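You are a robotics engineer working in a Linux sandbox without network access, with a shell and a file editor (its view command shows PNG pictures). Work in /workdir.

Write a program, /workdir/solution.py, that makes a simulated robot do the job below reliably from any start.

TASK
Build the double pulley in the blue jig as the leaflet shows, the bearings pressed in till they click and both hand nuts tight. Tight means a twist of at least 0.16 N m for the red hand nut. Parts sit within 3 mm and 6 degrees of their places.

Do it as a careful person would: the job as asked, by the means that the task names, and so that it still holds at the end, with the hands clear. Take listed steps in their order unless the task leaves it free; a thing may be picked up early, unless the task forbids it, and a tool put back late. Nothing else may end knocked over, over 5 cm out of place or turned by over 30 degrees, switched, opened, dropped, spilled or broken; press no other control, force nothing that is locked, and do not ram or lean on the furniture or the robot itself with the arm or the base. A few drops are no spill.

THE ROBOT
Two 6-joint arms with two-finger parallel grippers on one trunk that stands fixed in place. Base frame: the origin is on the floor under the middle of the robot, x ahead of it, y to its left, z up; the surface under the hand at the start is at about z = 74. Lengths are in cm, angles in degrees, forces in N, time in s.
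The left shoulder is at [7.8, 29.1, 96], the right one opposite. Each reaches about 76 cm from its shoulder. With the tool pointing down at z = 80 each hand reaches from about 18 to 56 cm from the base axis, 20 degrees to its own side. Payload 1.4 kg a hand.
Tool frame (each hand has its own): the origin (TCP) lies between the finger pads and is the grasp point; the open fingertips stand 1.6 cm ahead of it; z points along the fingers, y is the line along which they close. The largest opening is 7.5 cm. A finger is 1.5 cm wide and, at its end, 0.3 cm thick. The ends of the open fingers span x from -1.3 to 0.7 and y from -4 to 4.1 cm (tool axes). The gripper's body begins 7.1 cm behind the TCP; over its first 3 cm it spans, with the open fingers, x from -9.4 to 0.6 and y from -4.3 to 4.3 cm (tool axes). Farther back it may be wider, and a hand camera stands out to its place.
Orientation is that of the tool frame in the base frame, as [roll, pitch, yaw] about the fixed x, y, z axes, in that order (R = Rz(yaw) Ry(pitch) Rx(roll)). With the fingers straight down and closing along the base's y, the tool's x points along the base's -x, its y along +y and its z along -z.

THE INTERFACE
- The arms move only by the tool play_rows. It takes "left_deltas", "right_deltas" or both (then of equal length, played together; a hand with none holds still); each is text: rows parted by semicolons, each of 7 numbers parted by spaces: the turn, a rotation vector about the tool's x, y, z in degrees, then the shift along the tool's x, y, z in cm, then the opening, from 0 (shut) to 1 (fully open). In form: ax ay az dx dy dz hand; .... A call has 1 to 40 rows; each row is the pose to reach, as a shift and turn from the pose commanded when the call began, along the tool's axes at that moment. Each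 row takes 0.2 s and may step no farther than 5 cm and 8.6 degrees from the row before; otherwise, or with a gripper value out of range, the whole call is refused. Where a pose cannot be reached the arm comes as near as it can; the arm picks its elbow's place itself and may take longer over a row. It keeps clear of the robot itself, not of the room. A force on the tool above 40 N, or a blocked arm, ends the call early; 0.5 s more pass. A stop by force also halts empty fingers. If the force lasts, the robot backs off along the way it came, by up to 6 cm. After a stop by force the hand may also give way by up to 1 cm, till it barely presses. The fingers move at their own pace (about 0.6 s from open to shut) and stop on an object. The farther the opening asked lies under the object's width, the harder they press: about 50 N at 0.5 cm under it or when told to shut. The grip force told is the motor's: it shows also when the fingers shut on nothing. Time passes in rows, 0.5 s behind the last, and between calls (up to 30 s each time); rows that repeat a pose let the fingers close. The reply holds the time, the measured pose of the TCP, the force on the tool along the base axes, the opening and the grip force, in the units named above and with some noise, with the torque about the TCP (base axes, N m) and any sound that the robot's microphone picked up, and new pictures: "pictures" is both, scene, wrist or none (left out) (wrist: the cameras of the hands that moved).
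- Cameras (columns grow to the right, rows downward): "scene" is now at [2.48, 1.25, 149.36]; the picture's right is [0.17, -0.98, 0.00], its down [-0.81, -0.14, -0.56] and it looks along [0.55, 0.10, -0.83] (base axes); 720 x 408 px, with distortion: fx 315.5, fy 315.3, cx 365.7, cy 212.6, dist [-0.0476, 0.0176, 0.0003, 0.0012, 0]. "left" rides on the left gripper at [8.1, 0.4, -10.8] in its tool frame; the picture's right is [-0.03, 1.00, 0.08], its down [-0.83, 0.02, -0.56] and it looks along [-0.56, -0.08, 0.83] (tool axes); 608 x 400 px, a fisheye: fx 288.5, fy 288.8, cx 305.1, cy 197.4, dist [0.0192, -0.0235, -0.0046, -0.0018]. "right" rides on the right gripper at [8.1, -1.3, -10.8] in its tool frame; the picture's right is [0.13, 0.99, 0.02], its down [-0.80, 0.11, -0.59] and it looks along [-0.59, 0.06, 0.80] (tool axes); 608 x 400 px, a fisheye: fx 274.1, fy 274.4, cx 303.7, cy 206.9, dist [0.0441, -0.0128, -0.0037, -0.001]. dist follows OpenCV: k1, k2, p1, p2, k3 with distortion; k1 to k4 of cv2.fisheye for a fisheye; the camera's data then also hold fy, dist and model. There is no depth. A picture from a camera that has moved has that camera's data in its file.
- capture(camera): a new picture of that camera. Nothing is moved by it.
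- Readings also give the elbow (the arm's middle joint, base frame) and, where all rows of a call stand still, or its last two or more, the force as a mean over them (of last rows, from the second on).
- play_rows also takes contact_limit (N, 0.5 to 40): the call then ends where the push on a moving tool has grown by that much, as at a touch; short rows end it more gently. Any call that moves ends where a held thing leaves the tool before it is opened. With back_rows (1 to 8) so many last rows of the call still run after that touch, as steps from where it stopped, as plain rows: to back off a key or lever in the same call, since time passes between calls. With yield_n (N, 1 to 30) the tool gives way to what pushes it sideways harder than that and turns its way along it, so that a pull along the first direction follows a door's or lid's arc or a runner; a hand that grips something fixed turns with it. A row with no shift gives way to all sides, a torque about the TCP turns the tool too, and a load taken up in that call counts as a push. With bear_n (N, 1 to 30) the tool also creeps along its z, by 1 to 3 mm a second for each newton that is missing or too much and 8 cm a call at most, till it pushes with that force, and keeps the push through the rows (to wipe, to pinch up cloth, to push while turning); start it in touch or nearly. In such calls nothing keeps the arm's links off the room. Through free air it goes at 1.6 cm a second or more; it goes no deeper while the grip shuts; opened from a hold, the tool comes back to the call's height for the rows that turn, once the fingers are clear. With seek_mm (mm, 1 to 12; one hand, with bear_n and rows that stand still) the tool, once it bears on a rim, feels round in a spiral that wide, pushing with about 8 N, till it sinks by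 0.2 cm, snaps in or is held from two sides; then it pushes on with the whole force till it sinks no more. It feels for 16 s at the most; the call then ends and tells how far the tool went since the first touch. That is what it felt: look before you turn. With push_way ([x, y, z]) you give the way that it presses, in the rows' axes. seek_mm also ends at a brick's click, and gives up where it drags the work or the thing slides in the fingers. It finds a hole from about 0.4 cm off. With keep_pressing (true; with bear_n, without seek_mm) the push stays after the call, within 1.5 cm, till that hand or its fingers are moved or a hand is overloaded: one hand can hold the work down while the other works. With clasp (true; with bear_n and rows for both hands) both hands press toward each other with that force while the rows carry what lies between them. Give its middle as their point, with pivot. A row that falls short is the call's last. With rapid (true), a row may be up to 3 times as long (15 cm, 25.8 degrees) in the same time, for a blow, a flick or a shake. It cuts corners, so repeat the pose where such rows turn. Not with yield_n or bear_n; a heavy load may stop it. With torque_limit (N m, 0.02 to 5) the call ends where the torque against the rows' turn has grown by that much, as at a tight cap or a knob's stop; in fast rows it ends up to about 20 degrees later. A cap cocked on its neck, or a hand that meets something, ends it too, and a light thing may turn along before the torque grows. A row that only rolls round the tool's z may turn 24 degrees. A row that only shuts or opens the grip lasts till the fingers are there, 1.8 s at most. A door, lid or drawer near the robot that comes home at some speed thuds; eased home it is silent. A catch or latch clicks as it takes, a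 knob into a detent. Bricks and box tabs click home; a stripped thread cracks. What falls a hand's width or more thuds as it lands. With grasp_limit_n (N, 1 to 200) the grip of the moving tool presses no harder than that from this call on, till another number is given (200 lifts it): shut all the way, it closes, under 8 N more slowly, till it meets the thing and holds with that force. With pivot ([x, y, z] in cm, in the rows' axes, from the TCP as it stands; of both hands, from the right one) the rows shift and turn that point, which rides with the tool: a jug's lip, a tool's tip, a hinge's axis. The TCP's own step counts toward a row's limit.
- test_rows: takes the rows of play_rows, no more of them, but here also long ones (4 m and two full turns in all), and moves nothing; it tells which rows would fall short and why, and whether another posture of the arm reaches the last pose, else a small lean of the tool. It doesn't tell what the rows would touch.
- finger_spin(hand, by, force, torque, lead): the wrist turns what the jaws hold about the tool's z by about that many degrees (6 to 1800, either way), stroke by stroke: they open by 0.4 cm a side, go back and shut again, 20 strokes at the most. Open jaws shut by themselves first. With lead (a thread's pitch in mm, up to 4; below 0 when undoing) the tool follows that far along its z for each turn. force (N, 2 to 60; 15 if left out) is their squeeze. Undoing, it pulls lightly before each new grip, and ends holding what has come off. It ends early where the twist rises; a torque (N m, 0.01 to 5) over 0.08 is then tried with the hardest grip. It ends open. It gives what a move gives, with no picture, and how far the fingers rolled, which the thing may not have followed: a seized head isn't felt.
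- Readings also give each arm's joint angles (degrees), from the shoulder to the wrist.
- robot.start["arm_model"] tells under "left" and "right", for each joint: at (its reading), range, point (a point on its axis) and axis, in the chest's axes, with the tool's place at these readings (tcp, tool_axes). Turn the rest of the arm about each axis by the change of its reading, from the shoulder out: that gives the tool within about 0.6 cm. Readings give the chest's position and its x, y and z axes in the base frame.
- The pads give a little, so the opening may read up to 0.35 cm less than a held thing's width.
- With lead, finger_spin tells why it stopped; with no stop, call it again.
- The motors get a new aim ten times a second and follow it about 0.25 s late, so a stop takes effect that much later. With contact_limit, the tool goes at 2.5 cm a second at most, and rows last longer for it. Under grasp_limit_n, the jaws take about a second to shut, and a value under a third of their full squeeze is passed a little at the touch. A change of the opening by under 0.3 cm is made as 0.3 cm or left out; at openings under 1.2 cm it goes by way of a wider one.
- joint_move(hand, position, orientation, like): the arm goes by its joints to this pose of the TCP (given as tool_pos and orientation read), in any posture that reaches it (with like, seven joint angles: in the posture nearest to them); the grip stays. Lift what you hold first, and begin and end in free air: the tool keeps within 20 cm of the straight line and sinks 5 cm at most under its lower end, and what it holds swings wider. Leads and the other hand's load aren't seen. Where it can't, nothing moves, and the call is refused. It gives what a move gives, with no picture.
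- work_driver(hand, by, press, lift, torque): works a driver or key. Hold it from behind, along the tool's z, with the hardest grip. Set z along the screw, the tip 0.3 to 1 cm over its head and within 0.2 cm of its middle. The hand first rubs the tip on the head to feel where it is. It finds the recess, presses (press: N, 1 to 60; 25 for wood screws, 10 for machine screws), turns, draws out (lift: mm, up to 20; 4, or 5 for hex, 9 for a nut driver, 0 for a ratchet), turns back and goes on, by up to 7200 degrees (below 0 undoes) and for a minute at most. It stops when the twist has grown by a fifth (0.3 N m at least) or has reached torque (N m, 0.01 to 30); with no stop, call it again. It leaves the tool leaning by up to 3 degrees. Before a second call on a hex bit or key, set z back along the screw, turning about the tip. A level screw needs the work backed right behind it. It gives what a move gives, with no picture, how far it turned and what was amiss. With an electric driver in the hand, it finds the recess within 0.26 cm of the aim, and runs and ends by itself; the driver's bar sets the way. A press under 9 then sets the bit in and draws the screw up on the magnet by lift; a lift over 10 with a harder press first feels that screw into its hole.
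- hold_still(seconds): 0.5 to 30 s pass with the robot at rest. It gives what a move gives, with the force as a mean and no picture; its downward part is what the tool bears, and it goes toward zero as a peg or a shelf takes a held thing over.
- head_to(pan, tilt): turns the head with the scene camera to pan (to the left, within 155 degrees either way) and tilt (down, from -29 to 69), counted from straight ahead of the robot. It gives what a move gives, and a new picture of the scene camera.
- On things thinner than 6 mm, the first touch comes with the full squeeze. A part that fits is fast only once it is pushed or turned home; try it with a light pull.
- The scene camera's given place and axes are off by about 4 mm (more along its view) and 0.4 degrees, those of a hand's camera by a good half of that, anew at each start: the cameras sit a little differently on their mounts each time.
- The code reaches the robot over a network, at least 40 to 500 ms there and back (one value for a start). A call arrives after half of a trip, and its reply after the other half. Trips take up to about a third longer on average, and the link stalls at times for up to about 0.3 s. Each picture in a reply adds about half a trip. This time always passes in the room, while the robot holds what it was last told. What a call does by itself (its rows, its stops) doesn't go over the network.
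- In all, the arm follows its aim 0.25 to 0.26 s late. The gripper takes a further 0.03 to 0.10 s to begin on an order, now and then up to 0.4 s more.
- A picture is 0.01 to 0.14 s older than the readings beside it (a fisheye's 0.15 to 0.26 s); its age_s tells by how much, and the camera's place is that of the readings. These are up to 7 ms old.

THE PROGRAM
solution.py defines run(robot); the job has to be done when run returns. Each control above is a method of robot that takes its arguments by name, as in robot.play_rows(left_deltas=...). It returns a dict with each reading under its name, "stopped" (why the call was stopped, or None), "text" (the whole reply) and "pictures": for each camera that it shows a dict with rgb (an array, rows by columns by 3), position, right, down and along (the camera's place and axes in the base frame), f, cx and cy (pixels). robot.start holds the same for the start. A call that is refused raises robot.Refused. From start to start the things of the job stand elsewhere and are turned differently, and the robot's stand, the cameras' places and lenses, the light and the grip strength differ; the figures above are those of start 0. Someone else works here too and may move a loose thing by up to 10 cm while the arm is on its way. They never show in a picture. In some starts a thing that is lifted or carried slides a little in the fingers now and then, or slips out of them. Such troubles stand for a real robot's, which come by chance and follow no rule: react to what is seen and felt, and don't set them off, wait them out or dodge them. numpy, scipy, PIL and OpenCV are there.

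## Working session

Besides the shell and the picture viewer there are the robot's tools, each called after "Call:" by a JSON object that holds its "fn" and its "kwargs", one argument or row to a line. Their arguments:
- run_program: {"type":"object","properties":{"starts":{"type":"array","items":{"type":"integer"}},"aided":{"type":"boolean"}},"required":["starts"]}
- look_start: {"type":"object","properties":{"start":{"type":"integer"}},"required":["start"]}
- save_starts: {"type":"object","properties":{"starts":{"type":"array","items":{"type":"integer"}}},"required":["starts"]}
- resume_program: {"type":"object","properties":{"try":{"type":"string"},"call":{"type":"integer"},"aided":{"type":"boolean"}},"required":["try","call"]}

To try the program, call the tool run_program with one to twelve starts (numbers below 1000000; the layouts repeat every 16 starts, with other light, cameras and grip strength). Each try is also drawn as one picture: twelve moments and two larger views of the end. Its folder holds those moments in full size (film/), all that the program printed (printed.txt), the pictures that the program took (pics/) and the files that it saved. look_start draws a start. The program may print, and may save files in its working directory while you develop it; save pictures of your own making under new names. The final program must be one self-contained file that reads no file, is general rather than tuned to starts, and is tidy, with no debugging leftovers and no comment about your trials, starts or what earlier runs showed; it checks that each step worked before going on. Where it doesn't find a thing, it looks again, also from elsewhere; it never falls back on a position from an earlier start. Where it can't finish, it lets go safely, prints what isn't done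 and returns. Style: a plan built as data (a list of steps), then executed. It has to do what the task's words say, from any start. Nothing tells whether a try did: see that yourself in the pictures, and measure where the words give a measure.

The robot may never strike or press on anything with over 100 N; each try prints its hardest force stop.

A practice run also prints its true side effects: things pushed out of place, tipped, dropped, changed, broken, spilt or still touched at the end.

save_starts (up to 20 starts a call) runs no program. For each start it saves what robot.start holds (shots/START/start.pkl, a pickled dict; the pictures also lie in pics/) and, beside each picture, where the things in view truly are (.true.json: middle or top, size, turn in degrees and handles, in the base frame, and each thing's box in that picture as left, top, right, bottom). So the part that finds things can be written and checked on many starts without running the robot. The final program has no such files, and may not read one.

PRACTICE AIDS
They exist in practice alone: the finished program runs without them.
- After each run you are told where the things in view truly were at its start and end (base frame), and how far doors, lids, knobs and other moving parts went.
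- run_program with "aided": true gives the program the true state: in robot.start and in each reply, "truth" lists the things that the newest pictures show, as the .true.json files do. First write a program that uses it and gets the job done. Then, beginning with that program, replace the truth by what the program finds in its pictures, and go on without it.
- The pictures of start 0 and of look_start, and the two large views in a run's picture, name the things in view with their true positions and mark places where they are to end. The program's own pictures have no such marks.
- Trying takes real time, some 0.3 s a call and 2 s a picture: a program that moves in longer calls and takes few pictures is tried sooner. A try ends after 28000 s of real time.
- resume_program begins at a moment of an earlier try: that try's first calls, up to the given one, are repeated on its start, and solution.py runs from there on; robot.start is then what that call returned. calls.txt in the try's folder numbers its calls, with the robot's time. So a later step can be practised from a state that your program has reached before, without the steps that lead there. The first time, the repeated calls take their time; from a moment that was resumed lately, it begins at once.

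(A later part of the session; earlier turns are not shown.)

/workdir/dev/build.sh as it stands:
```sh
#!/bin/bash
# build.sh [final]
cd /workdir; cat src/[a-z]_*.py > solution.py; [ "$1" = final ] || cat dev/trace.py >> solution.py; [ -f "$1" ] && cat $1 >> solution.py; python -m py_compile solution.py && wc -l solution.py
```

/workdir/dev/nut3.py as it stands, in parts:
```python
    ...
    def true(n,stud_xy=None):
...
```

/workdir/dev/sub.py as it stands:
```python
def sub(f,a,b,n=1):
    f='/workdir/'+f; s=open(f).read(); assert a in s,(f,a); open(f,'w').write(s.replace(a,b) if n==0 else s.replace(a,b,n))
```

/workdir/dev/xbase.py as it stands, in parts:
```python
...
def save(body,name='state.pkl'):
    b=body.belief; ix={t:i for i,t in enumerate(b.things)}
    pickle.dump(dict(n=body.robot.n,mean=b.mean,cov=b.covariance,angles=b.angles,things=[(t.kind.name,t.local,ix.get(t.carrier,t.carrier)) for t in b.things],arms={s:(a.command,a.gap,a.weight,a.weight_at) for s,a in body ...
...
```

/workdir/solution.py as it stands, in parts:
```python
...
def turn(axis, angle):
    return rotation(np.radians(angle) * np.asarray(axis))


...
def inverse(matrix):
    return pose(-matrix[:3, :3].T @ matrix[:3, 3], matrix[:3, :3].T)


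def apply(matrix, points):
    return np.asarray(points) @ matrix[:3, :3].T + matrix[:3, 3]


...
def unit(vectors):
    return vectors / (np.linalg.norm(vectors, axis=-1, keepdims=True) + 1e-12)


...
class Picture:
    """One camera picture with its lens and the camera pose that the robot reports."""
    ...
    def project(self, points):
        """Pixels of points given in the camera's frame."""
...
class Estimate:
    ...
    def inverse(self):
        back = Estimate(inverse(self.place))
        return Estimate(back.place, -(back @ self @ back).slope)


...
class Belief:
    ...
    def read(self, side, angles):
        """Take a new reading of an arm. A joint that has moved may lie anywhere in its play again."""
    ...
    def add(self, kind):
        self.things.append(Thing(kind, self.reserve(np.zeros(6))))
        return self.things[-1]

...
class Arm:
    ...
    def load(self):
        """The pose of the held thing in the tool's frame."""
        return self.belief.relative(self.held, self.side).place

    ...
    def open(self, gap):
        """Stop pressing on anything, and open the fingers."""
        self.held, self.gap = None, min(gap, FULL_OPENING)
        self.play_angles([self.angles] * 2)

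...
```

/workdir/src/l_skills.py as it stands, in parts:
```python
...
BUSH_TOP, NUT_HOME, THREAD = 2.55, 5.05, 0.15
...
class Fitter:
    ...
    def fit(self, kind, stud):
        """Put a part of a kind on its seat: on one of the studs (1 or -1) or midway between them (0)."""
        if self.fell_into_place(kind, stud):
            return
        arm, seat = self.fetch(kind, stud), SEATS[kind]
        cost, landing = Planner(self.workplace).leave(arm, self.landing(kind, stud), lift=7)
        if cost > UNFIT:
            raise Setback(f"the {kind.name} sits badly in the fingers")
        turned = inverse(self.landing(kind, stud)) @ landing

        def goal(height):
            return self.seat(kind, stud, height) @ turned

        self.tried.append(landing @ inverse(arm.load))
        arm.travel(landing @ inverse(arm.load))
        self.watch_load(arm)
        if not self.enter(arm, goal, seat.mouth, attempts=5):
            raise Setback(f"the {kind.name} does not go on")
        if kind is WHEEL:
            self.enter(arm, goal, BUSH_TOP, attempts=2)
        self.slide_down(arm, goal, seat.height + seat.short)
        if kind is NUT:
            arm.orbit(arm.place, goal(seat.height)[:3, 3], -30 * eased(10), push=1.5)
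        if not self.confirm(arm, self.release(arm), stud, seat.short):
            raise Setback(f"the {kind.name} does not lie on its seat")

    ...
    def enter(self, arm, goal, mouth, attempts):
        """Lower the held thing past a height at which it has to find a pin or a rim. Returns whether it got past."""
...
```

```bash
cd /workdir && python3 - <<'E'
import sys; sys.path.insert(0,'dev')
from sub import sub
sub('src/l_skills.py',"self.enter(arm, goal, BUSH_TOP, attempts=2)","self.enter(arm, goal, BUSH_TOP, attempts=1)")
E
cat src/a_geometry.py src/c_picture.py src/e_kinematics.py src/f_belief.py
```

```text
import itertools
import re
from contextlib import contextmanager
from dataclasses import dataclass, replace

import cv2
import numpy as np
from scipy.spatial.transform import Rotation

# --------------------------------------------------------------------------------------
# Poses. Lengths are in cm, angles in degrees unless a name says otherwise.
# --------------------------------------------------------------------------------------

X, Y, Z = np.eye(3)


def rotation(vector_rad):
    return cv2.Rodrigues(np.asarray(vector_rad, float))[0]


def turn(axis, angle):
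    return rotation(np.radians(angle) * np.asarray(axis))


def rotation_vector(matrix):
    """The rotation vector of a matrix, in radians."""
    skew = (matrix - matrix.T)[[2, 0, 1], [1, 2, 0]] / 2
    sine, cosine = np.linalg.norm(skew), (np.trace(matrix) - 1) / 2
    if cosine < 0:
        return Rotation.from_matrix(matrix).as_rotvec()
    return skew * (np.arctan2(sine, cosine) / sine if sine > 1e-9 else 1.0)


def pose(position=(0, 0, 0), axes=np.eye(3)):
    matrix = np.eye(4)
    matrix[:3, :3], matrix[:3, 3] = axes, position
    return matrix


def inverse(matrix):
    return pose(-matrix[:3, :3].T @ matrix[:3, 3], matrix[:3, :3].T)


def apply(matrix, points):
    return np.asarray(points) @ matrix[:3, :3].T + matrix[:3, 3]


def nudged(matrix, step):
    """The pose shifted by step[:3] and turned about its own origin by step[3:] (radians)."""
    return pose(matrix[:3, 3] + step[:3], rotation(step[3:]) @ matrix[:3, :3])


def shifted(matrix, shift):
    return pose(matrix[:3, 3] + shift, matrix[:3, :3])


def difference(to, start):
    """The step that nudges one pose into another."""
    return np.concatenate([to[:3, 3] - start[:3, 3], rotation_vector(to[:3, :3] @ start[:3, :3].T)])


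def unit(vectors):
    return vectors / (np.linalg.norm(vectors, axis=-1, keepdims=True) + 1e-12)


def heading(vector):
    return np.degrees(np.arctan2(vector[1], vector[0]))


def wrapped(angle, period=360.0):
    return (angle + period / 2) % period - period / 2


def tilt(matrix):
    return np.degrees(np.arccos(np.clip(matrix[2, 2], -1, 1)))


# --------------------------------------------------------------------------------------
# Pictures.
# --------------------------------------------------------------------------------------


class Picture:
    """One camera picture with its lens and the camera pose that the robot reports."""

    def __init__(self, data):
        self.rgb = cv2.GaussianBlur(np.asarray(data["rgb"], np.float32), (0, 0), 0.6)
        self.focal = np.array([data["f"], data.get("fy", data["f"])])
        self.centre = np.array([data["cx"], data["cy"]])
        self.fisheye = data.get("model") == "fisheye"
        self.dist = np.array(data.get("dist", np.zeros(5)), float)
        left, _, right = np.linalg.svd(np.array([data["right"], data["down"], data["along"]]).T)
        self.reported = pose(data["position"], left @ right)

    def project(self, points):
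        """Pixels of points given in the camera's frame."""
        x, y, z = np.moveaxis(np.asarray(points), -1, 0)
        if self.fisheye:
            off_axis = np.hypot(x, y) + 1e-12
            angle = np.arctan2(off_axis, z)
            gain = angle * np.polyval([*self.dist[::-1], 1], np.minimum(angle, 1.3) ** 2) / off_axis
            return np.stack([x * gain, y * gain], axis=-1) * self.focal + self.centre
        k1, k2, p1, p2, k3 = self.dist
        x, y = x / np.maximum(z, 1e-3), y / np.maximum(z, 1e-3)
        square = x * x + y * y
        gain = np.polyval([k3, k2, k1, 1], np.minimum(square, 2.5))
        return np.stack([x * gain + 2 * p1 * x * y + p2 * (square + 2 * x * x),
                         y * gain + 2 * p2 * x * y + p1 * (square + 2 * y * y)], axis=-1) * self.focal + self.centre

    def rays(self, pixels):
        """Unit rays in the camera's frame through pixels."""
        plain = ((np.asarray(pixels, float) - self.centre) / self.focal).reshape(-1, 1, 2)
        undistort = cv2.fisheye.undistortPoints if self.fisheye else cv2.undistortPoints
        return unit(np.c_[undistort(plain, np.eye(3), self.dist)[:, 0], np.ones(len(plain))])

    def contains(self, pixels, margin=4):
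        size = np.array(self.rgb.shape[1::-1])
        inside = ((pixels >= margin) & (pixels <= size - 1 - margin)).all(axis=-1)
        if self.fisheye:
            inside &= np.linalg.norm((pixels - self.centre) / self.focal, axis=-1) < 1.03
        return inside

    def colours(self, pixels):
        """Colours at a two-dimensional array of pixels."""
        return cv2.remap(self.rgb, np.asarray(pixels, np.float32), None, cv2.INTER_LINEAR,
                         borderMode=cv2.BORDER_REPLICATE)


# --------------------------------------------------------------------------------------
# The arms' geometry. Both arms are described with the same joint directions.
# --------------------------------------------------------------------------------------

SHOULDERS = {"left": np.array([6.0, 30.0, 96.0]), "right": np.array([6.0, -30.0, 96.0])}
JOINT_AXES = np.array([Z, Y, Y, Y, X, Z])
LINKS = np.array([[2, 0, 0], [0, 0, 26.4], [-6, 0, 24.5], [0, 0, 7.4], [0, 0, 0], [4.4, 0, 16.63]])
JOINT_RANGES = np.array([[-140, 140], [-88, 118], [14, 170], [-88, 88], [-88, 88], [-118, 118]])
FINGERS_DOWN = np.diag([-1.0, 1.0, -1.0])


def tool_axes(yaw, pitch):
    """Fingers that close level, turned by yaw and pointing forward from straight down by pitch."""
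    return turn(Z, yaw) @ turn(Y, -pitch) @ FINGERS_DOWN


def pitch_of(tools):
    return np.degrees(np.arctan2(-tools[..., 2, 0], -tools[..., 2, 2]))


def link_frames(side, angles):
    """The frames at the six joints and, last, that of the tool."""
    frames = [pose(SHOULDERS[side])]
    for axis, angle, link in zip(JOINT_AXES, angles, LINKS):
        axes = turn(axis, angle)
        frames.append(frames[-1] @ pose(axes @ link, axes))
    return frames


def joint_slopes(frames, point=(0, 0, 0)):
    """The step of a point on the tool for a radian of each joint, as six columns."""
    axes = np.array([frame[:3, :3] @ axis for frame, axis in zip(frames, JOINT_AXES)])
    levers = apply(frames[-1], point) - np.array(frames[:-1])[:, :3, 3]
    return np.c_[np.cross(axes, levers), axes].T


def joint_angles(side, tools):
    """The joint angles for one or many tool poses. Out of reach, the elbow's is out of its range."""
    axes = tools[..., :3, :3]
    wrist = tools[..., :3, 3] - axes @ LINKS[5] - SHOULDERS[side]
    swing = np.arctan2(wrist[..., 1], wrist[..., 0])
    cosine, sine = np.cos(swing)[..., None], np.sin(swing)[..., None]
    ahead, aside = cosine * axes[..., 0, :] + sine * axes[..., 1, :], cosine * axes[..., 1, :] - sine * axes[..., 0, :]
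    slope = np.arctan2(ahead[..., 2], axes[..., 2, 2]) % (2 * np.pi)
    out = np.hypot(wrist[..., 0], wrist[..., 1]) - LINKS[0, 0] - LINKS[3, 2] * np.sin(slope)
    up = wrist[..., 2] - LINKS[3, 2] * np.cos(slope)
    upper, fore = np.linalg.norm(LINKS[1:3], axis=1)
    stretch = (out ** 2 + up ** 2 - upper ** 2 - fore ** 2) / (2 * upper * fore)
    bend = np.arccos(np.clip(stretch, -1, 1))
    shoulder = np.arctan2(out, up) - np.arctan2(fore * np.sin(bend), upper + fore * np.cos(bend))
    elbow = bend - np.arctan2(LINKS[2, 0], LINKS[2, 2]) - np.maximum(stretch - 1, 0)
    return np.degrees(np.stack([swing, shoulder, elbow, slope - shoulder - elbow,
                                -np.arcsin(np.clip(aside[..., 2], -1, 1)),
                                np.arctan2(aside[..., 0], aside[..., 1])], axis=-1))


def joint_margin(angles):
    """How far the joint that is nearest to an end of its range still is from it."""
    return np.minimum(angles - JOINT_RANGES[:, 0], JOINT_RANGES[:, 1] - angles).min(axis=-1)


# --------------------------------------------------------------------------------------
# The belief: one Kalman filter over where the things are and how the robot misreads itself.
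# --------------------------------------------------------------------------------------

UNKNOWNS = 150
JOINT_OFFSETS = np.radians([0.6, 1.0, 1.0, 3.5, 1.8, 1.8])
# What a move changes at random: the six joints' play, and how much of the base's shift has faded.
PLAY = np.r_[np.radians([0.17, 0.06, 0.08, 0.15, 0.2, 0.2]), 0.1]
PLAY_JOINT, PLAY_TRAVEL = [0, 1, 2, 3, 4, 5, 2], np.array([0.3, 5, 5, 5, 1, 1, 20])


def spread(across, upward, tilting, turning):
    """Standard deviations for the six steps of a pose, from cm and degrees."""
    return np.r_[across, across, upward, np.radians([tilting, tilting, turning])]


class Estimate:
    """A pose, with the step that it takes for each change of the belief's unknowns."""

    def __init__(self, place, slope=None):
        self.place = place
        self.slope = np.zeros((6, UNKNOWNS)) if slope is None else slope

    def __matmul__(self, other):
        axes = self.place[:3, :3]
        slope = self.slope + np.vstack([axes @ other.slope[:3], axes @ other.slope[3:]])
        slope[:3] += np.cross(self.slope[3:].T, axes @ other.place[:3, 3]).T
        return Estimate(self.place @ other.place, slope)

    def inverse(self):
        back = Estimate(inverse(self.place))
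        return Estimate(back.place, -(back @ self @ back).slope)


@dataclass(eq=False)
class Thing:
    """A part. Its pose is kept relative to what carries it: the table (None), a hand or a thing."""
    kind: Kind
    unknowns: slice
    local: np.ndarray = None
    carrier: object = None
    missing: bool = True


class Belief:
    def __init__(self):
        self.mean, self.covariance = np.zeros(UNKNOWNS), np.zeros((UNKNOWNS, UNKNOWNS))
        self.used, self.things, self.angles = 0, [], {}
        self.size, self.level = self.reserve([0.03]).start, self.reserve([0.8]).start
        self.mean[[self.size, self.level]] = 0.96, 74.0
        self.mounts = {"scene": self.reserve(spread(0.4, 0.6, 0.4, 0.4))}
        self.bases, self.offsets, self.plays, self.sags = {}, {}, {}, {}
        for side in SHOULDERS:
            self.mounts[side] = self.reserve(spread(0.25, 0.3, 0.27, 0.27))
            self.bases[side] = self.reserve(spread(0.6, 0.6, 0.3, 0.0))
            self.offsets[side], self.plays[side] = self.reserve(JOINT_OFFSETS), self.reserve(PLAY)
            self.sags[side] = self.reserve(np.radians([0.5, 0.5, 1.0, 1.0]))
            self.centre_readings(side)

    def reserve(self, deviations):
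        block = slice(self.used, self.used + len(deviations))
        self.used = block.stop
        self.loosen(block, deviations)
        return block

    def loosen(self, block, deviations):
        self.covariance[block, block] += np.diag(np.square(deviations))

    def derive(self, block, slope):
        """Let a block of unknowns follow from the others as the slope says."""
        self.covariance[block] = slope @ self.covariance
        self.covariance[:, block] = self.covariance @ slope.T

    def centre_readings(self, side):
        """The joints' offsets turn a hand far more than they shift it, so the arm's base makes up for them."""
        self.angles[side] = joint_angles(side, pose(SHOULDERS[side] + [30, 0, -12], FINGERS_DOWN))
        shift = slice(self.bases[side].start, self.bases[side].start + 3)
        slope = np.eye(UNKNOWNS)[shift]
        slope[:, self.offsets[side]] = -0.9 * self.frame(side).slope[:3, self.offsets[side]]
        self.derive(shift, slope)

    def learn(self, rows, values):
        """Take in that rows @ (change of the unknowns) = values, to a noise of one."""
        shared = self.covariance @ rows.T
        gain = np.linalg.solve(rows @ shared + np.eye(len(rows)), shared.T).T
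        self.mean = self.mean + gain @ values
        reduced = self.covariance - gain @ shared.T
        self.covariance = (reduced + reduced.T) / 2

    def settle(self, estimate, deviations):
        """Take in that a pose is no shift and no turn, to within these deviations."""
        self.learn(estimate.slope / deviations[:, None], -difference(estimate.place, np.eye(4)) / deviations)

    @property
    def scale(self):
        return self.mean[self.size]

    @property
    def table(self):
        return self.mean[self.level]

    def adjusted(self, place, block):
        return Estimate(nudged(place, self.mean[block]), np.eye(6, UNKNOWNS, block.start))

    def scaled(self, place):
        """A pose given in the parts' nominal lengths."""
        estimate = Estimate(pose(place[:3, 3] * self.scale, place[:3, :3]))
        estimate.slope[:3, self.size] = place[:3, 3]
        return estimate

    def unscaled(self, estimate):
        position, slope = estimate.place[:3, 3] / self.scale, estimate.slope.copy()
        slope[:3, self.size] -= position
        slope[:3] /= self.scale
        return Estimate(pose(position, estimate.place[:3, :3]), slope)

    def read(self, side, angles):
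        """Take a new reading of an arm. A joint that has moved may lie anywhere in its play again."""
        travel, block = np.abs(angles - self.angles[side]), self.plays[side]
        kept = np.exp(-travel[PLAY_JOINT] / PLAY_TRAVEL - travel.max() / 20)
        self.derive(block, kept[:, None] * np.eye(len(PLAY), UNKNOWNS, block.start))
        self.loosen(block, PLAY * np.sqrt(1 - kept ** 2))
        self.mean[block] *= kept
        self.angles[side] = angles

    def misreading(self, side, angles):
        """How the true joint angles differ from read ones, as a slope against the unknowns."""
        slope = np.eye(6, UNKNOWNS, self.offsets[side].start) + np.eye(6, UNKNOWNS, self.plays[side].start)
        slope[1:5, self.sags[side]] = np.diag(np.sin(np.radians([*np.cumsum(angles[1:4]), angles[4]])))
        return slope

    def shift_share(self, side, angles):
        """The readings are shifted as if the arm's base were, but less so when the elbow is nearly straight.
        This is the share of the shift that is left; over 1 all of it is."""
        swing, shoulder, elbow = np.radians(np.moveaxis(angles, -1, 0)[:3])
        bend = elbow - np.radians(JOINT_RANGES[2, 0])
        lean = shoulder + bend / 2
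        outward = np.stack([np.cos(swing) * np.sin(lean), np.sin(swing) * np.sin(lean), np.cos(lean)], axis=-1)
        stretch = outward @ self.mean[self.bases[side]][:3]
        return np.maximum(3.7 * np.sin(bend / 2 - 0.08 * np.sign(stretch)), 0) / (np.abs(stretch) + 1e-6)

    def hand(self, side):
        misreading = self.misreading(side, self.angles[side])
        angles = self.angles[side] + np.degrees(misreading @ self.mean)
        frames, share = link_frames(side, angles), self.shift_share(side, angles)
        base, fade = self.adjusted(np.eye(4), self.bases[side]), self.plays[side].stop - 1
        fading = np.clip(2.5 - 2 * share, 0, 2) * base.place[:3, 3]
        base.place[:3, 3] = SHOULDERS[side] + min(share, 1) * base.place[:3, 3] + fading * self.mean[fade]
        base.slope[:3] *= min(share, 1)
        base.slope[:3, fade] = fading
        return base @ Estimate(shifted(frames[-1], -SHOULDERS[side]), joint_slopes(frames) @ misreading)

    def angles_for(self, side, tools):
        """The joint readings at which the tool is truly at one or many poses."""
        shift, lean = self.mean[self.bases[side]].reshape(2, 3)
        tools = pose(SHOULDERS[side], rotation(-lean)) @ pose(-SHOULDERS[side]) @ tools
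        angles, positions = joint_angles(side, tools), tools[..., :3, 3].copy()
        for _ in range(4):
            share = self.shift_share(side, angles)
            share = np.minimum(share, 1) + np.clip(2.5 - 2 * share, 0, 2) * self.mean[self.plays[side]][-1]
            tools[..., :3, 3] = positions - np.multiply.outer(share, shift)
            angles = joint_angles(side, tools)
        angles -= np.degrees(self.mean[self.offsets[side]] + self.mean[self.plays[side]][:6])
        sagging = np.sin(np.radians(np.concatenate([np.cumsum(angles[..., 1:4], axis=-1), angles[..., 4:5]], axis=-1)))
        angles[..., 1:5] -= sagging * np.degrees(self.mean[self.sags[side]])
        return angles

    def frame(self, what):
        """The true pose of the table top (None), of a hand or of a thing."""
        if what is None:
            table = Estimate(pose(self.table * Z))
            table.slope[2, self.level] = 1
            return table
        if what in SHOULDERS:
            return self.hand(what)
        return self.frame(what.carrier) @ self.adjusted(what.local, what.unknowns)

    def place(self, what):
        if isinstance(what, Thing):
            return self.place(what.carrier) @ nudged(what.local, self.mean[what.unknowns])
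        return self.frame(what).place

    def relative(self, what, to):
        return self.frame(to).inverse() @ self.frame(what)

    def doubt(self, estimate):
        return estimate.slope @ self.covariance @ estimate.slope.T

    def add(self, kind):
        self.things.append(Thing(kind, self.reserve(np.zeros(6))))
        return self.things[-1]

    def known(self):
        return [thing for thing in self.things if thing.local is not None]

    def put(self, thing, carrier, local):
        self.derive(thing.unknowns, local.slope)
        self.mean[thing.unknowns] = 0
        thing.carrier, thing.local = carrier, local.place

    def lay(self, thing, spot):
        """Take it that a thing stands on the table, roughly at a pose."""
        self.put(thing, None, Estimate(spot))
        self.unsettle(thing, spread(0.5, 0.2 if thing.kind is JIG else 0.3 * spot[2, 3], 0, 8))

    def toss(self, thing, place, angle):
        """Take it that a thing lies roughly at a pose over the table. A small one may be turned by about an angle any way."""
        self.put(thing, None, Estimate(place))
        radii = np.linalg.norm(np.cross(thing.kind.rims - thing.kind.middle, np.eye(3)[:, None]), axis=-1).max(axis=1)
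        self.unsettle(thing, np.r_[0.3, 0.3, 0.3, np.radians(angle) / (1 + radii / 2)], self.place(thing) @ pose(thing.kind.middle))

    @contextmanager
    def supposing(self):
        """Whatever is taken in within this block is forgotten after it."""
        mean, covariance = self.mean.copy(), self.covariance.copy()
        things = [vars(thing).copy() for thing in self.things]
        yield
        self.mean, self.covariance = mean, covariance
        for thing, before in zip(self.things, things):
            vars(thing).update(before)

    def hand_over(self, thing, carrier):
        self.put(thing, carrier, self.relative(thing, carrier))

    def unsettle(self, thing, deviations, about=None):
        """Allow that a thing has stirred by so much, in the axes and about the origin of a pose."""
        place = self.place(thing)
        about = pose(place[:3, 3]) if about is None else about
        stirred = (Estimate(inverse(self.place(thing.carrier)) @ about) @ Estimate(np.eye(4), np.eye(6, UNKNOWNS))
                   @ Estimate(inverse(about) @ place))
        root = stirred.slope[:, :6] * deviations
        self.covariance[thing.unknowns, thing.unknowns] += root @ root.T
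```

```bash
cd /workdir && cat src/i_search.py
```

```text
# --------------------------------------------------------------------------------------
# Searching a picture for things whose place is not known.
# --------------------------------------------------------------------------------------

CELL = 0.25
GROUND = np.stack(np.meshgrid(np.arange(10, 96, CELL), np.arange(-85, 75, CELL), 0, indexing="ij"), axis=-1)[:, :, 0]
BEFORE_ROBOT = (np.abs(GROUND[..., :2] - [52, 0]) < [18, 50]).all(axis=-1)
IN_REACH = np.any([np.linalg.norm((GROUND - shoulder)[..., :2], axis=-1) < 70 for shoulder in SHOULDERS.values()], axis=0)


def blurred(image, width):
    return cv2.GaussianBlur(np.asarray(image, np.float32), (0, 0), width / CELL)


def depth_in(mask):
    """How far each cell lies inside a region of the ground."""
    return CELL * cv2.distanceTransform(mask.astype(np.uint8), cv2.DIST_L2, 5)


def cells(points):
    index = np.round((points[..., :2] - GROUND[0, 0, :2]) / CELL).astype(int)
    return tuple(np.moveaxis(np.clip(index, 0, np.array(GROUND.shape[:2]) - 1), -1, 0))


def ramp(values, zero, one):
    return np.clip((values - zero) / (one - zero), 0, 1)


def stencils(kind, yaw):
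    """Weights for the mean over a kind's footprint, and for that over a ring around it."""
    outline = kind.outline @ turn(Z, yaw)[:2, :2].T / CELL
    half = int(np.abs(outline).max() + 3 / CELL)
    inside = cv2.fillPoly(np.zeros((2 * half + 1,) * 2, np.uint8), [np.int32(16 * (outline[:, ::-1] + half))], 1, shift=4)
    ring = np.abs(depth_in(inside == 0) - 0.9 - 0.35 * kind.waist) < 0.4
    return np.float32(inside / inside.sum()), np.float32(ring / ring.sum())


class Chart:
    """A picture laid out flat on the table top, with its colours measured against the bare table's."""

    def __init__(self, view, area):
        self.view, self.belief, self.area, self.eye = view, view.belief, area, view.eye().place
        points = apply(inverse(self.eye), GROUND + self.belief.table * Z)
        pixels, self.rays = view.picture.project(points), unit(points)
        self.shown = view.picture.contains(pixels) & (points[..., 2] > 0) & (self.rays @ self.eye[2, :3] < -0.35)
        self.hide(view.gripper())
        known = view.solids([thing for thing in self.belief.things if not thing.missing])
        distance, _, material, _ = cast(known, self.rays.reshape(-1, 3))
        self.distance = np.minimum(distance.reshape(self.shown.shape) * self.belief.scale, np.linalg.norm(points, axis=-1))
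        self.backdrop = np.where(self.shown, material.reshape(self.shown.shape), -1)
        self.hide(known)
        colours = np.log(view.picture.colours(pixels) + 15)
        red, green, blue = np.moveaxis(colours - self.table_colours(colours), -1, 0)
        light, red, yellow = (red + green + blue) / 3, red - green, green - blue
        tint = np.hypot(red, yellow)
        self.bare = (blurred(tint, 0.3) < 0.05) & (np.abs(light + 0.17) < 0.25) & self.shown
        dark = ramp(light, -0.2, -0.45) * ramp(tint, 0.35, 0.25)
        grey = ramp(red - yellow + 0.2 * np.maximum(light, 0), 0.04, 0.09) * ramp(tint, 0.35, 0.25)
        steel = grey * ramp(light, -0.9, -0.7)
        self.hues = {
            BLUE: ramp(-red - yellow, 0.15, 0.4),
            RED: ramp(red - 0.3 * yellow, 0.25, 0.6),
            ORANGE: ramp(red, 0.15, 0.35) * ramp(yellow, 0.0, 0.15),
            BRASS: ramp(yellow, 0.06, 0.2) * ramp(red - yellow, 0.15, 0.0),
            BLACK: dark * grey, STEEL: steel, WHITE: steel,
        }
        self.cues = {
            JIG: self.hues[BLUE], WHEEL: dark, NUT: self.hues[RED], GUARD: self.hues[ORANGE],
            PLATE: steel, COVER: steel, BUSH: self.hues[BRASS],
            BEARING: ramp(red, 0.03, 0.15) * ramp(blurred(red - yellow, 0.6), -0.02, 0.03),
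            SPACER: ramp(np.maximum(light + red - yellow, np.abs(light - blurred(light, 1))), 0.04, 0.15) * ramp(tint, 0.3, 0.15),
        }

    def table_colours(self, colours):
        """The colour that bare table has, or would have, in each cell: that of the large even patches near by."""
        changes = np.linalg.norm(np.gradient(blurred(colours, 0.3), axis=(0, 1)), axis=(0, 3))
        even = self.shown & (changes < 3.5 * np.percentile(np.r_[changes[self.shown & self.area], 0], 30))
        count, patches = cv2.connectedComponents(cv2.erode(np.uint8(even), None), connectivity=4)
        within = np.bincount(patches[self.area & (patches > 0)], minlength=count)
        plain = (within == within.max()) | (within > np.maximum(100 / CELL ** 2, 0.6 * np.bincount(patches.ravel())))
        sums = np.dstack([colours, np.ones(patches.shape)]) * plain[patches, None]
        sums = blurred(sums, 3.0) + 0.01 * sums.mean(axis=(0, 1))
        return sums[..., :3] / sums[..., 3:]

    def covered(self, solids):
        return (cast(solids, self.rays.reshape(-1, 3))[1] >= 0).reshape(self.shown.shape)

    def hide(self, solids):
        self.shown &= depth_in(~self.covered(solids)) > 0.3

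    def table_top(self, fringe):
        """The bare table and what lies on it, without the floor or anything large, nor the fringe of these."""
        strange = ~self.bare & self.shown
        large = depth_in(depth_in(strange) < 7) < 7.5
        for _ in range(int(fringe / CELL)):
            large |= strange & (depth_in(~large) < 1.5 * CELL)
        _, regions = cv2.connectedComponents(np.uint8(~large & (depth_in(~self.bare) < 12)))
        return regions == 1 + np.bincount(regions[self.area & self.bare], minlength=2)[1:].argmax()

    def against(self, kind):
        """What speaks against a kind when it shows around it: its own colour, or for small parts anything at all."""
        return np.float32(self.shown * np.maximum(self.cues[kind], 1.3 * ~self.bare * (kind.reach < 1.5)))

    def spots(self, kind, height):
        """The few upright poses, at a given height over the table, at which the colours suit a kind best."""
        yaws, cue = np.arange(0, kind.period or 1, 10), np.float32(self.cues[kind] * self.shown)
        scores = np.array([cv2.filter2D(cue, -1, footprint) - 0.7 * cv2.filter2D(self.against(kind), -1, ring)
                           for footprint, ring in (stencils(kind, yaw) for yaw in yaws)])
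        best = blurred(scores.max(axis=0), 0.1 + 0.15 * kind.waist ** 2) * self.area
        eye = self.eye[:3, 3] - self.belief.table * Z
        for _ in range(4):
            cell = np.unravel_index(best.argmax(), best.shape)
            if best[cell] < 0.2:
                return
            position = GROUND[cell] + (eye - GROUND[cell]) * (height + kind.waist) / eye[2] - kind.waist * Z
            for yaw in [yaws[scores[(..., *cell)].argmax()]] if kind.reach > 5 else yaws[::2]:
                yield pose(position, turn(Z, yaw))
            best[np.linalg.norm(GROUND - GROUND[cell], axis=-1) < 1 + min(kind.reach, 3)] = 0

    def merit(self, thing, spot):
        """How well a thing, fitted near a spot, explains the edges and the colours there."""
        with self.belief.supposing():
            self.belief.lay(thing, spot)
            self.view.track(thing)
            away = depth_in(~self.covered(self.view.solids([thing])))
        inside, ring, sighting = away == 0, np.abs(away - 0.8) < 0.4, self.view.seen[thing]
        colours = ((self.cues[thing.kind] * self.shown * self.area)[inside].sum() / (1 + (0.3 + 0.7 * self.shown)[inside].sum())
                   - self.against(thing.kind)[ring].sum() / (1 + self.shown[ring].sum()))
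        edges = (sighting.quality * sighting.count + 0.4 * 30) / (sighting.count + 30) if sighting else 0.3
        return min(colours, 0.65) + edges

    def find(self, thing):
        """Put a missing thing where it shows best, if it shows well enough anywhere."""
        lay_low = thing.local is not None and self.belief.relative(thing, None).place[2, 3] < thing.kind.raised / 2
        spots = list(self.spots(thing.kind, 0 if lay_low else thing.kind.raised))
        merits = [self.merit(thing, spot) for spot in spots]
        self.view.seen[thing] = None
        if spots and max(merits) > (0.85 if thing.kind.faint and thing.kind.reach < 2 else 1.05):
            self.belief.lay(thing, spots[np.argmax(merits)])
            self.view.track(thing)
            self.hide(self.view.solids([thing]))
            thing.missing = False

    def find_missing(self):
        for kind in self.cues:
            for thing in sorted(self.belief.things, key=lambda thing: thing.local is None):
                if thing.kind is kind and thing.missing:
                    self.find(thing)

    def telling(self, own):
        """The cells in which nothing else is expected that looks like one of some materials."""
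        alike = (np.linalg.norm(TINTS[:, None] - TINTS[own], axis=-1) < 0.15) & ((SHADES[:, None] < 0) == (SHADES[own] < 0))
        return np.where(self.backdrop == TABLE, self.area, np.isin(self.backdrop, np.flatnonzero(~alike.any(axis=1))))

    def likeness(self, kind):
        """How far each cell shows a kind's materials, be it before the jig or the pulley; NaN where there is no telling."""
        own = [prism.material for prism in kind.prisms]
        unchanged = sum(self.hues[material] * (depth_in(self.backdrop != material) < 0.5) for material in (BLUE, BLACK))
        likeness = np.max([self.hues[material] for material in own], axis=0) * np.maximum(1 - unchanged, 0)
        return np.where(depth_in(self.telling(own)) > 0.3, likeness, np.nan)

    def blobs(self, kind):
        """The few points at which something unknown has a kind's colours and about its size."""
        likeness, size = np.nan_to_num(self.likeness(kind)), min(kind.reach, 2.5)
        scores = blurred(likeness, 0.5 * size) - blurred(likeness, 1.5 * size)
        scores *= ((depth_in(self.area) > 1.5) | (self.backdrop > TABLE)) & IN_REACH
        for _ in range(2):
            cell = np.unravel_index(scores.argmax(), scores.shape)
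            if scores[cell] > 0.2:
                yield apply(self.eye, self.rays[cell] * (self.distance[cell] - 0.7 * size))
            scores[np.linalg.norm(GROUND - GROUND[cell], axis=-1) < 2 + kind.reach] = 0

    def agreement(self, thing):
        """How far a thing shows its own colour where it is taken to be."""
        solids, material = self.view.solids([thing]), thing.kind.prisms[-1].material
        aside = np.linalg.norm(np.cross(self.rays, apply(solids[0][1], thing.kind.middle)), axis=-1)
        near = aside < aside.min() + thing.kind.reach + 1
        distance, _, materials, _ = cast(solids, self.rays[near])
        shown = (materials == material) & (distance * self.belief.scale < self.distance[near]) & self.telling([material])[near]
        return (self.hues[material][near][shown].sum() + 2) / (shown.sum() + 4)

    def overlap(self, likeness, rims, margin):
        """For many sets of a thing's rim points: how far the likeness is high within them, and low a margin outside."""
        eye, ways = self.eye[:3, 3], circle(1.0)[::2]

        def flat(points):
            return (eye + (points - eye) * (eye[2] - self.belief.table) / np.maximum(eye[2] - points[..., 2:], 1))[..., :2]

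        def along(corners):
            return np.array([corners + share * (np.roll(corners, -1, axis=1) - corners) for share in (0.15, 0.5, 0.85)])

        hull = np.take_along_axis(rims, (flat(rims) @ ways.T).argmax(axis=1)[..., None], axis=1)
        within, outside = along(0.75 * hull + 0.25 * hull.mean(axis=1, keepdims=True)), along(flat(hull) + margin * ways)
        inner = cells(flat(within))
        in_front = np.linalg.norm(within - eye, axis=-1) < self.distance[inner] + 0.3
        steps = np.where(in_front, np.minimum(likeness[inner], 0.8), 0.25) - likeness[cells(outside)]
        return np.average(steps.mean(axis=0), axis=1, weights=np.linalg.norm(outside[2] - outside[0], axis=-1))


def lying_poses(kind, point, charts, scale):
    """Poses near a point, any way up, at which a kind covers its colours in several charts; the best first."""
    margin = 0.25 + 0.05 * kind.reach
    likenesses = [blurred(np.nan_to_num(chart.likeness(kind), nan=0.3), margin) for chart in charts]
    bulk = kind.rims[kind.rims[:, 2] < 3 * kind.waist]
    rims, random, count = (bulk - kind.middle) * scale, np.random.default_rng(0), 80
    middles, axes = np.tile(point, (count, 1)), Rotation.from_quat(random.normal(size=(count, 4))).as_matrix()
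    scores = np.full(count, -np.inf)
    for stride in np.geomspace(1.0, 0.05, 250):
        steps = stride * random.normal(size=(2, count, 3))
        moved, turned = middles + steps[0], Rotation.from_rotvec(steps[1] / 2).as_matrix() @ axes
        points = moved[:, None] + rims @ turned.transpose(0, 2, 1)
        trial = np.mean([chart.overlap(likeness, points, margin) for chart, likeness in zip(charts, likenesses)], axis=0)
        trial -= 0.05 * np.square(moved - point).sum(axis=1) / (1 + kind.reach) ** 2
        better = trial > scores
        scores[better], middles[better], axes[better] = trial[better], moved[better], turned[better]
    return [pose(middles[index], axes[index]) @ pose(-kind.middle * scale) for index in np.argsort(-scores)]
```

```bash
cd /workdir && python3 - <<'E'
s=open('src/a_geometry.py').read()
if not s.startswith('"""'):
    open('src/a_geometry.py','w').write('''"""Builds the double pulley in the blue jig.

Models of the parts are fitted to the edges in every picture. That tells both where the parts are and
how the soft arms misread themselves. The plan at the end of the file lists the steps of the leaflet;
each is checked by eye, by ear or by feel, and is tried afresh if it has not worked.
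"""

'''+s)
E
dev/build.sh final; python3 - <<'E'
import ast,re,collections
src=open('/workdir/solution.py').read(); t=ast.parse(src)
words=collections.Counter(re.findall(r'[A-Za-z_]\w*',src))
defs=set()
for n in ast.walk(t):
    if isinstance(n,(ast.FunctionDef,ast.ClassDef)): defs.add(n.name)
    if isinstance(n,ast.Name) and isinstance(n.ctx,ast.Store): defs.add(n.id)
    if isinstance(n,ast.Attribute) and isinstance(n.ctx,ast.Store): defs.add(n.attr)
    if isinstance(n,ast.arg): defs.add(n.arg)
    if isinstance(n,ast.alias): defs.add(n.asname or n.name)
print('once:',[d for d in defs if words[d]<2])
for f in ast.walk(t):
    if isinstance(f,ast.FunctionDef):
        st={n.id for n in ast.walk(f) if isinstance(n,ast.Name) and isinstance(n.ctx,ast.Store)}|{a.arg for a in f.args.args}
        ld={n.id for n in ast.walk(f) if isinstance(n,ast.Name) and isinstance(n.ctx,ast.Load)}
        if st-ld-{'_','self'}: print(f.name,st-ld-{'_','self'})
print(max(map(len,src.split('\n'))), re.findall(r'.*(?:print\(|open\([\'"]|TODO|start \d).*',src))
E
ls shots | tr '\n' ' '; ls shots/3 shots/3/pics
```

```text
2233 solution.py
once: ['__matmul__']
136 ['            print(f"To {step.text}: {setback}.")', '            print("Not done:", "; ".join(left.text for left in plan[index:-1] or plan[-1:]) + ".")', '    print("The pulley is built.")']
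0 1 10 1003 11 12 13 14 15 16 17 18 19 2 20 21 22 23 24 25 26 27 28 29 3 30 31 35 4 5 51 6 67 7 8 9 shots/3:
pics
start.pkl

shots/3/pics:
000_left.json
000_left.png
000_left.true.json
000_right.json
000_right.png
000_right.true.json
000_scene.json
000_scene.png
000_scene.true.json
```

```bash
cd /workdir && python3 - <<'E'
import glob,json,re,pickle,numpy as np,cv2
from PIL import Image
# rectify the leaflet from the first scene picture of runs 200..215
import sys; sys.path.insert(0,'.')
import solution as S
tiles=[]
for s in range(200,216):
    d=glob.glob(f'runs/0[34][80]_start{s}')[0]
    f=sorted(glob.glob(d+'/pics/*scene.png'))[1]
    j=json.load(open(f[:-3]+'json')); j['rgb']=np.array(Image.open(f).convert('RGB'))
    P=S.Picture(j)
    tr=json.load(open(f'shots/{s%16}/pics/000_scene.true.json')); tr=tr if isinstance(tr,list) else list(tr.values())[0]
    L=[u for u in tr if u['name']=='leaflet']
    if not L: print('none',s); continue
    L=L[0]; c=np.array(L['centre']); yaw=[v for k,v in L.items() if k.startswith(('turn','yaw'))][0]
    r=S.turn(S.Z,yaw)@S.X; back=S.turn(S.Z,yaw)@S.Y; up=0.92*S.Z+0.39*back
    u,v=np.meshgrid(np.linspace(-22,22,380),np.linspace(13,-15,240))
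    pts=c+u[...,None]*r+v[...,None]*up
    tiles.append(cv2.remap(j['rgb'],np.float32(P.project(S.apply(S.inverse(P.reported),pts))),None,cv2.INTER_CUBIC))
while len(tiles)%4: tiles.append(tiles[0]*0)
Image.fromarray(np.vstack([np.hstack(tiles[i:i+4]) for i in range(0,len(tiles),4)])).save('dev/v1.png')
E
```

```text
Traceback (most recent call last):
  File "<stdin>", line 13, in <module>
TypeError: 'float' object is not iterable
```

View /workdir/dev/v1.png

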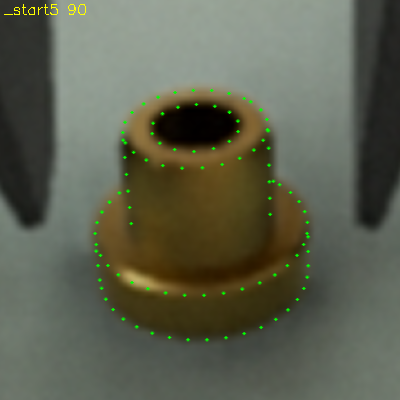

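```bash
cd /workdir && python3 - <<'E'
import glob,json,re,pickle,numpy as np,cv2
from PIL import Image
import sys; sys.path.insert(0,'.')
import solution as S
tiles=[]
for s in range(200,216):
    d=glob.glob(f'runs/0[34][80]_start{s}')[0]
    f=sorted(glob.glob(d+'/pics/*scene.png'))[1]
    j=json.load(open(f[:-3]+'json')); j['rgb']=np.array(Image.open(f).convert('RGB'))
    P=S.Picture(j)
    tr=json.load(open(f'shots/{s%16}/pics/000_scene.true.json')); tr=[v for v in tr.values() if isinstance(v,list) and v and isinstance(v[0],dict)][0]
    L=[u for u in tr if u['name']=='leaflet']
    if not L: print('none',s); continue
    L=L[0]; c=np.array(L['centre']); yaw=[v for k,v in L.items() if k.startswith(('turn','yaw'))][0]
    r=S.turn(S.Z,yaw)@S.X; back=S.turn(S.Z,yaw)@S.Y; up=0.92*S.Z+0.39*back
    u,v=np.meshgrid(np.linspace(-22,22,380),np.linspace(13,-15,240))
    pts=c+u[...,None]*r+v[...,None]*up
    tiles.append(cv2.remap(j['rgb'],np.float32(P.project(S.apply(S.inverse(P.reported),pts))),None,cv2.INTER_CUBIC))
while len(tiles)%4: tiles.append(tiles[0]*0)
Image.fromarray(np.vstack([np.hstack(tiles[i:i+4]) for i in range(0,len(tiles),4)])).save('dev/leaflets.png')
E
```

```text
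none 200
none 201
none 202
none 203
none 204
none 205
none 206
none 208
none 209
none 210
none 211
none 212
none 213
none 214
none 215
```

View /workdir/dev/leaflets.png

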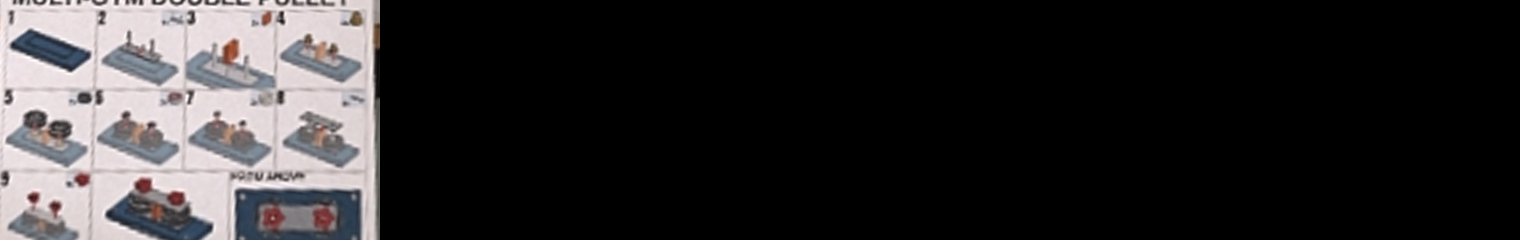

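```bash
cd /workdir && python3 - <<'E'
import glob,json,re,pickle,numpy as np,cv2
from PIL import Image
import sys; sys.path.insert(0,'.')
import solution as S
tiles=[]
for s in range(200,216):
    d=glob.glob(f'runs/0[34][80]_start{s}')[0]
    f=sorted(glob.glob(d+'/pics/*scene.png'))[1]
    j=json.load(open(f[:-3]+'json')); j['rgb']=np.array(Image.open(f).convert('RGB'))
    P=S.Picture(j); tx=open(d+'/trace.txt').read()
    b=[np.array(re.findall(r'take bush.* to \[(.*?)\]',part)[-1].split(),float) for part in re.findall(r'STEP put the \w+ bush.*?(?=STEP)',tx,re.S)]
    b.sort(key=lambda p:-p[1]); r=S.unit(np.r_[b[1]-b[0],0]); back=np.cross(S.Z,r); up=0.92*S.Z+0.39*back
    c=np.r_[(b[0]+b[1])/2,87.5]+24.8*back
    u,v=np.meshgrid(np.linspace(-25,25,370),np.linspace(14,-10,180))
    pts=c+u[...,None]*r+v[...,None]*up
    tiles.append(cv2.remap(j['rgb'],np.float32(P.project(S.apply(S.inverse(P.reported),pts))),None,cv2.INTER_CUBIC))
Image.fromarray(np.vstack([np.hstack(tiles[i:i+4]) for i in range(0,len(tiles),4)])).save('dev/leaflets.png')
E
```

```text
(no output)
```

View /workdir/dev/leaflets.png

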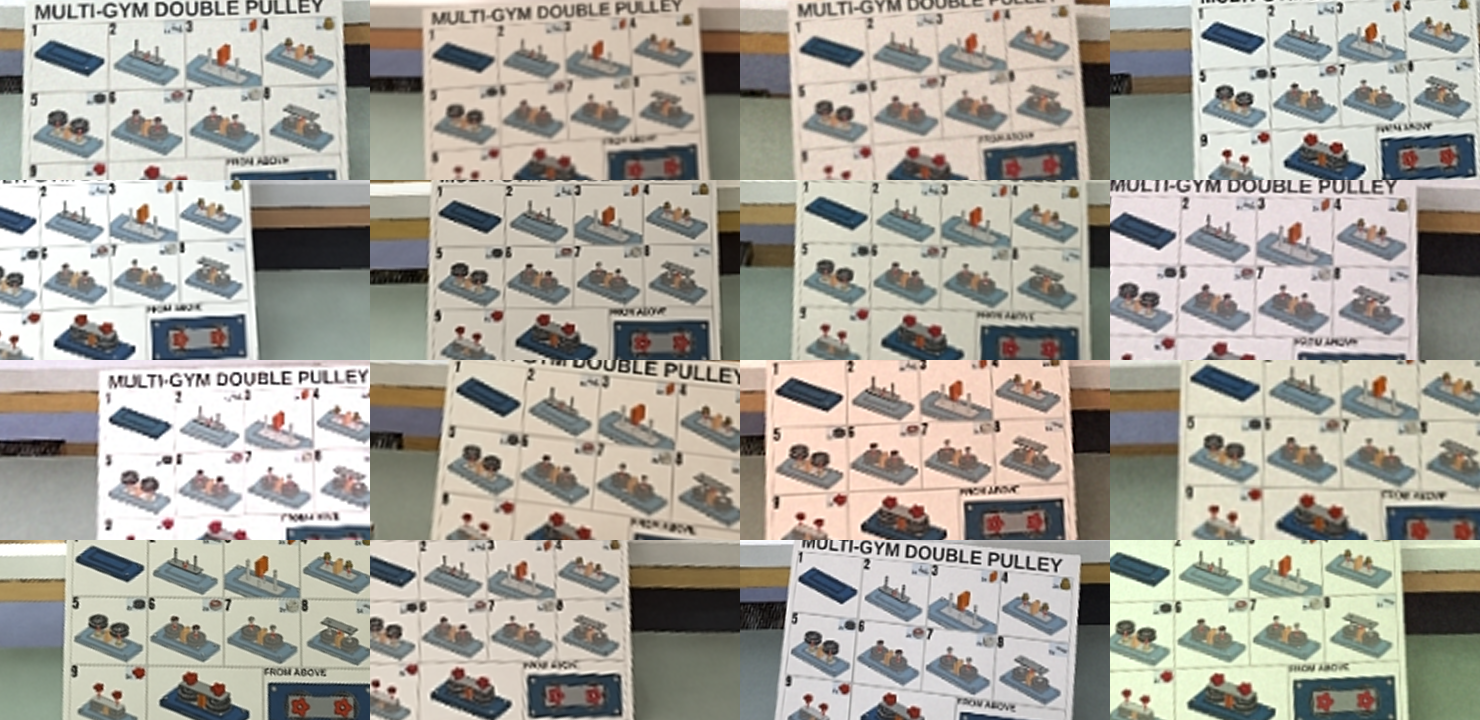

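```bash
cd /workdir && cp -r src dev/src_047 && dev/build.sh
```

```text
2310 solution.py
```

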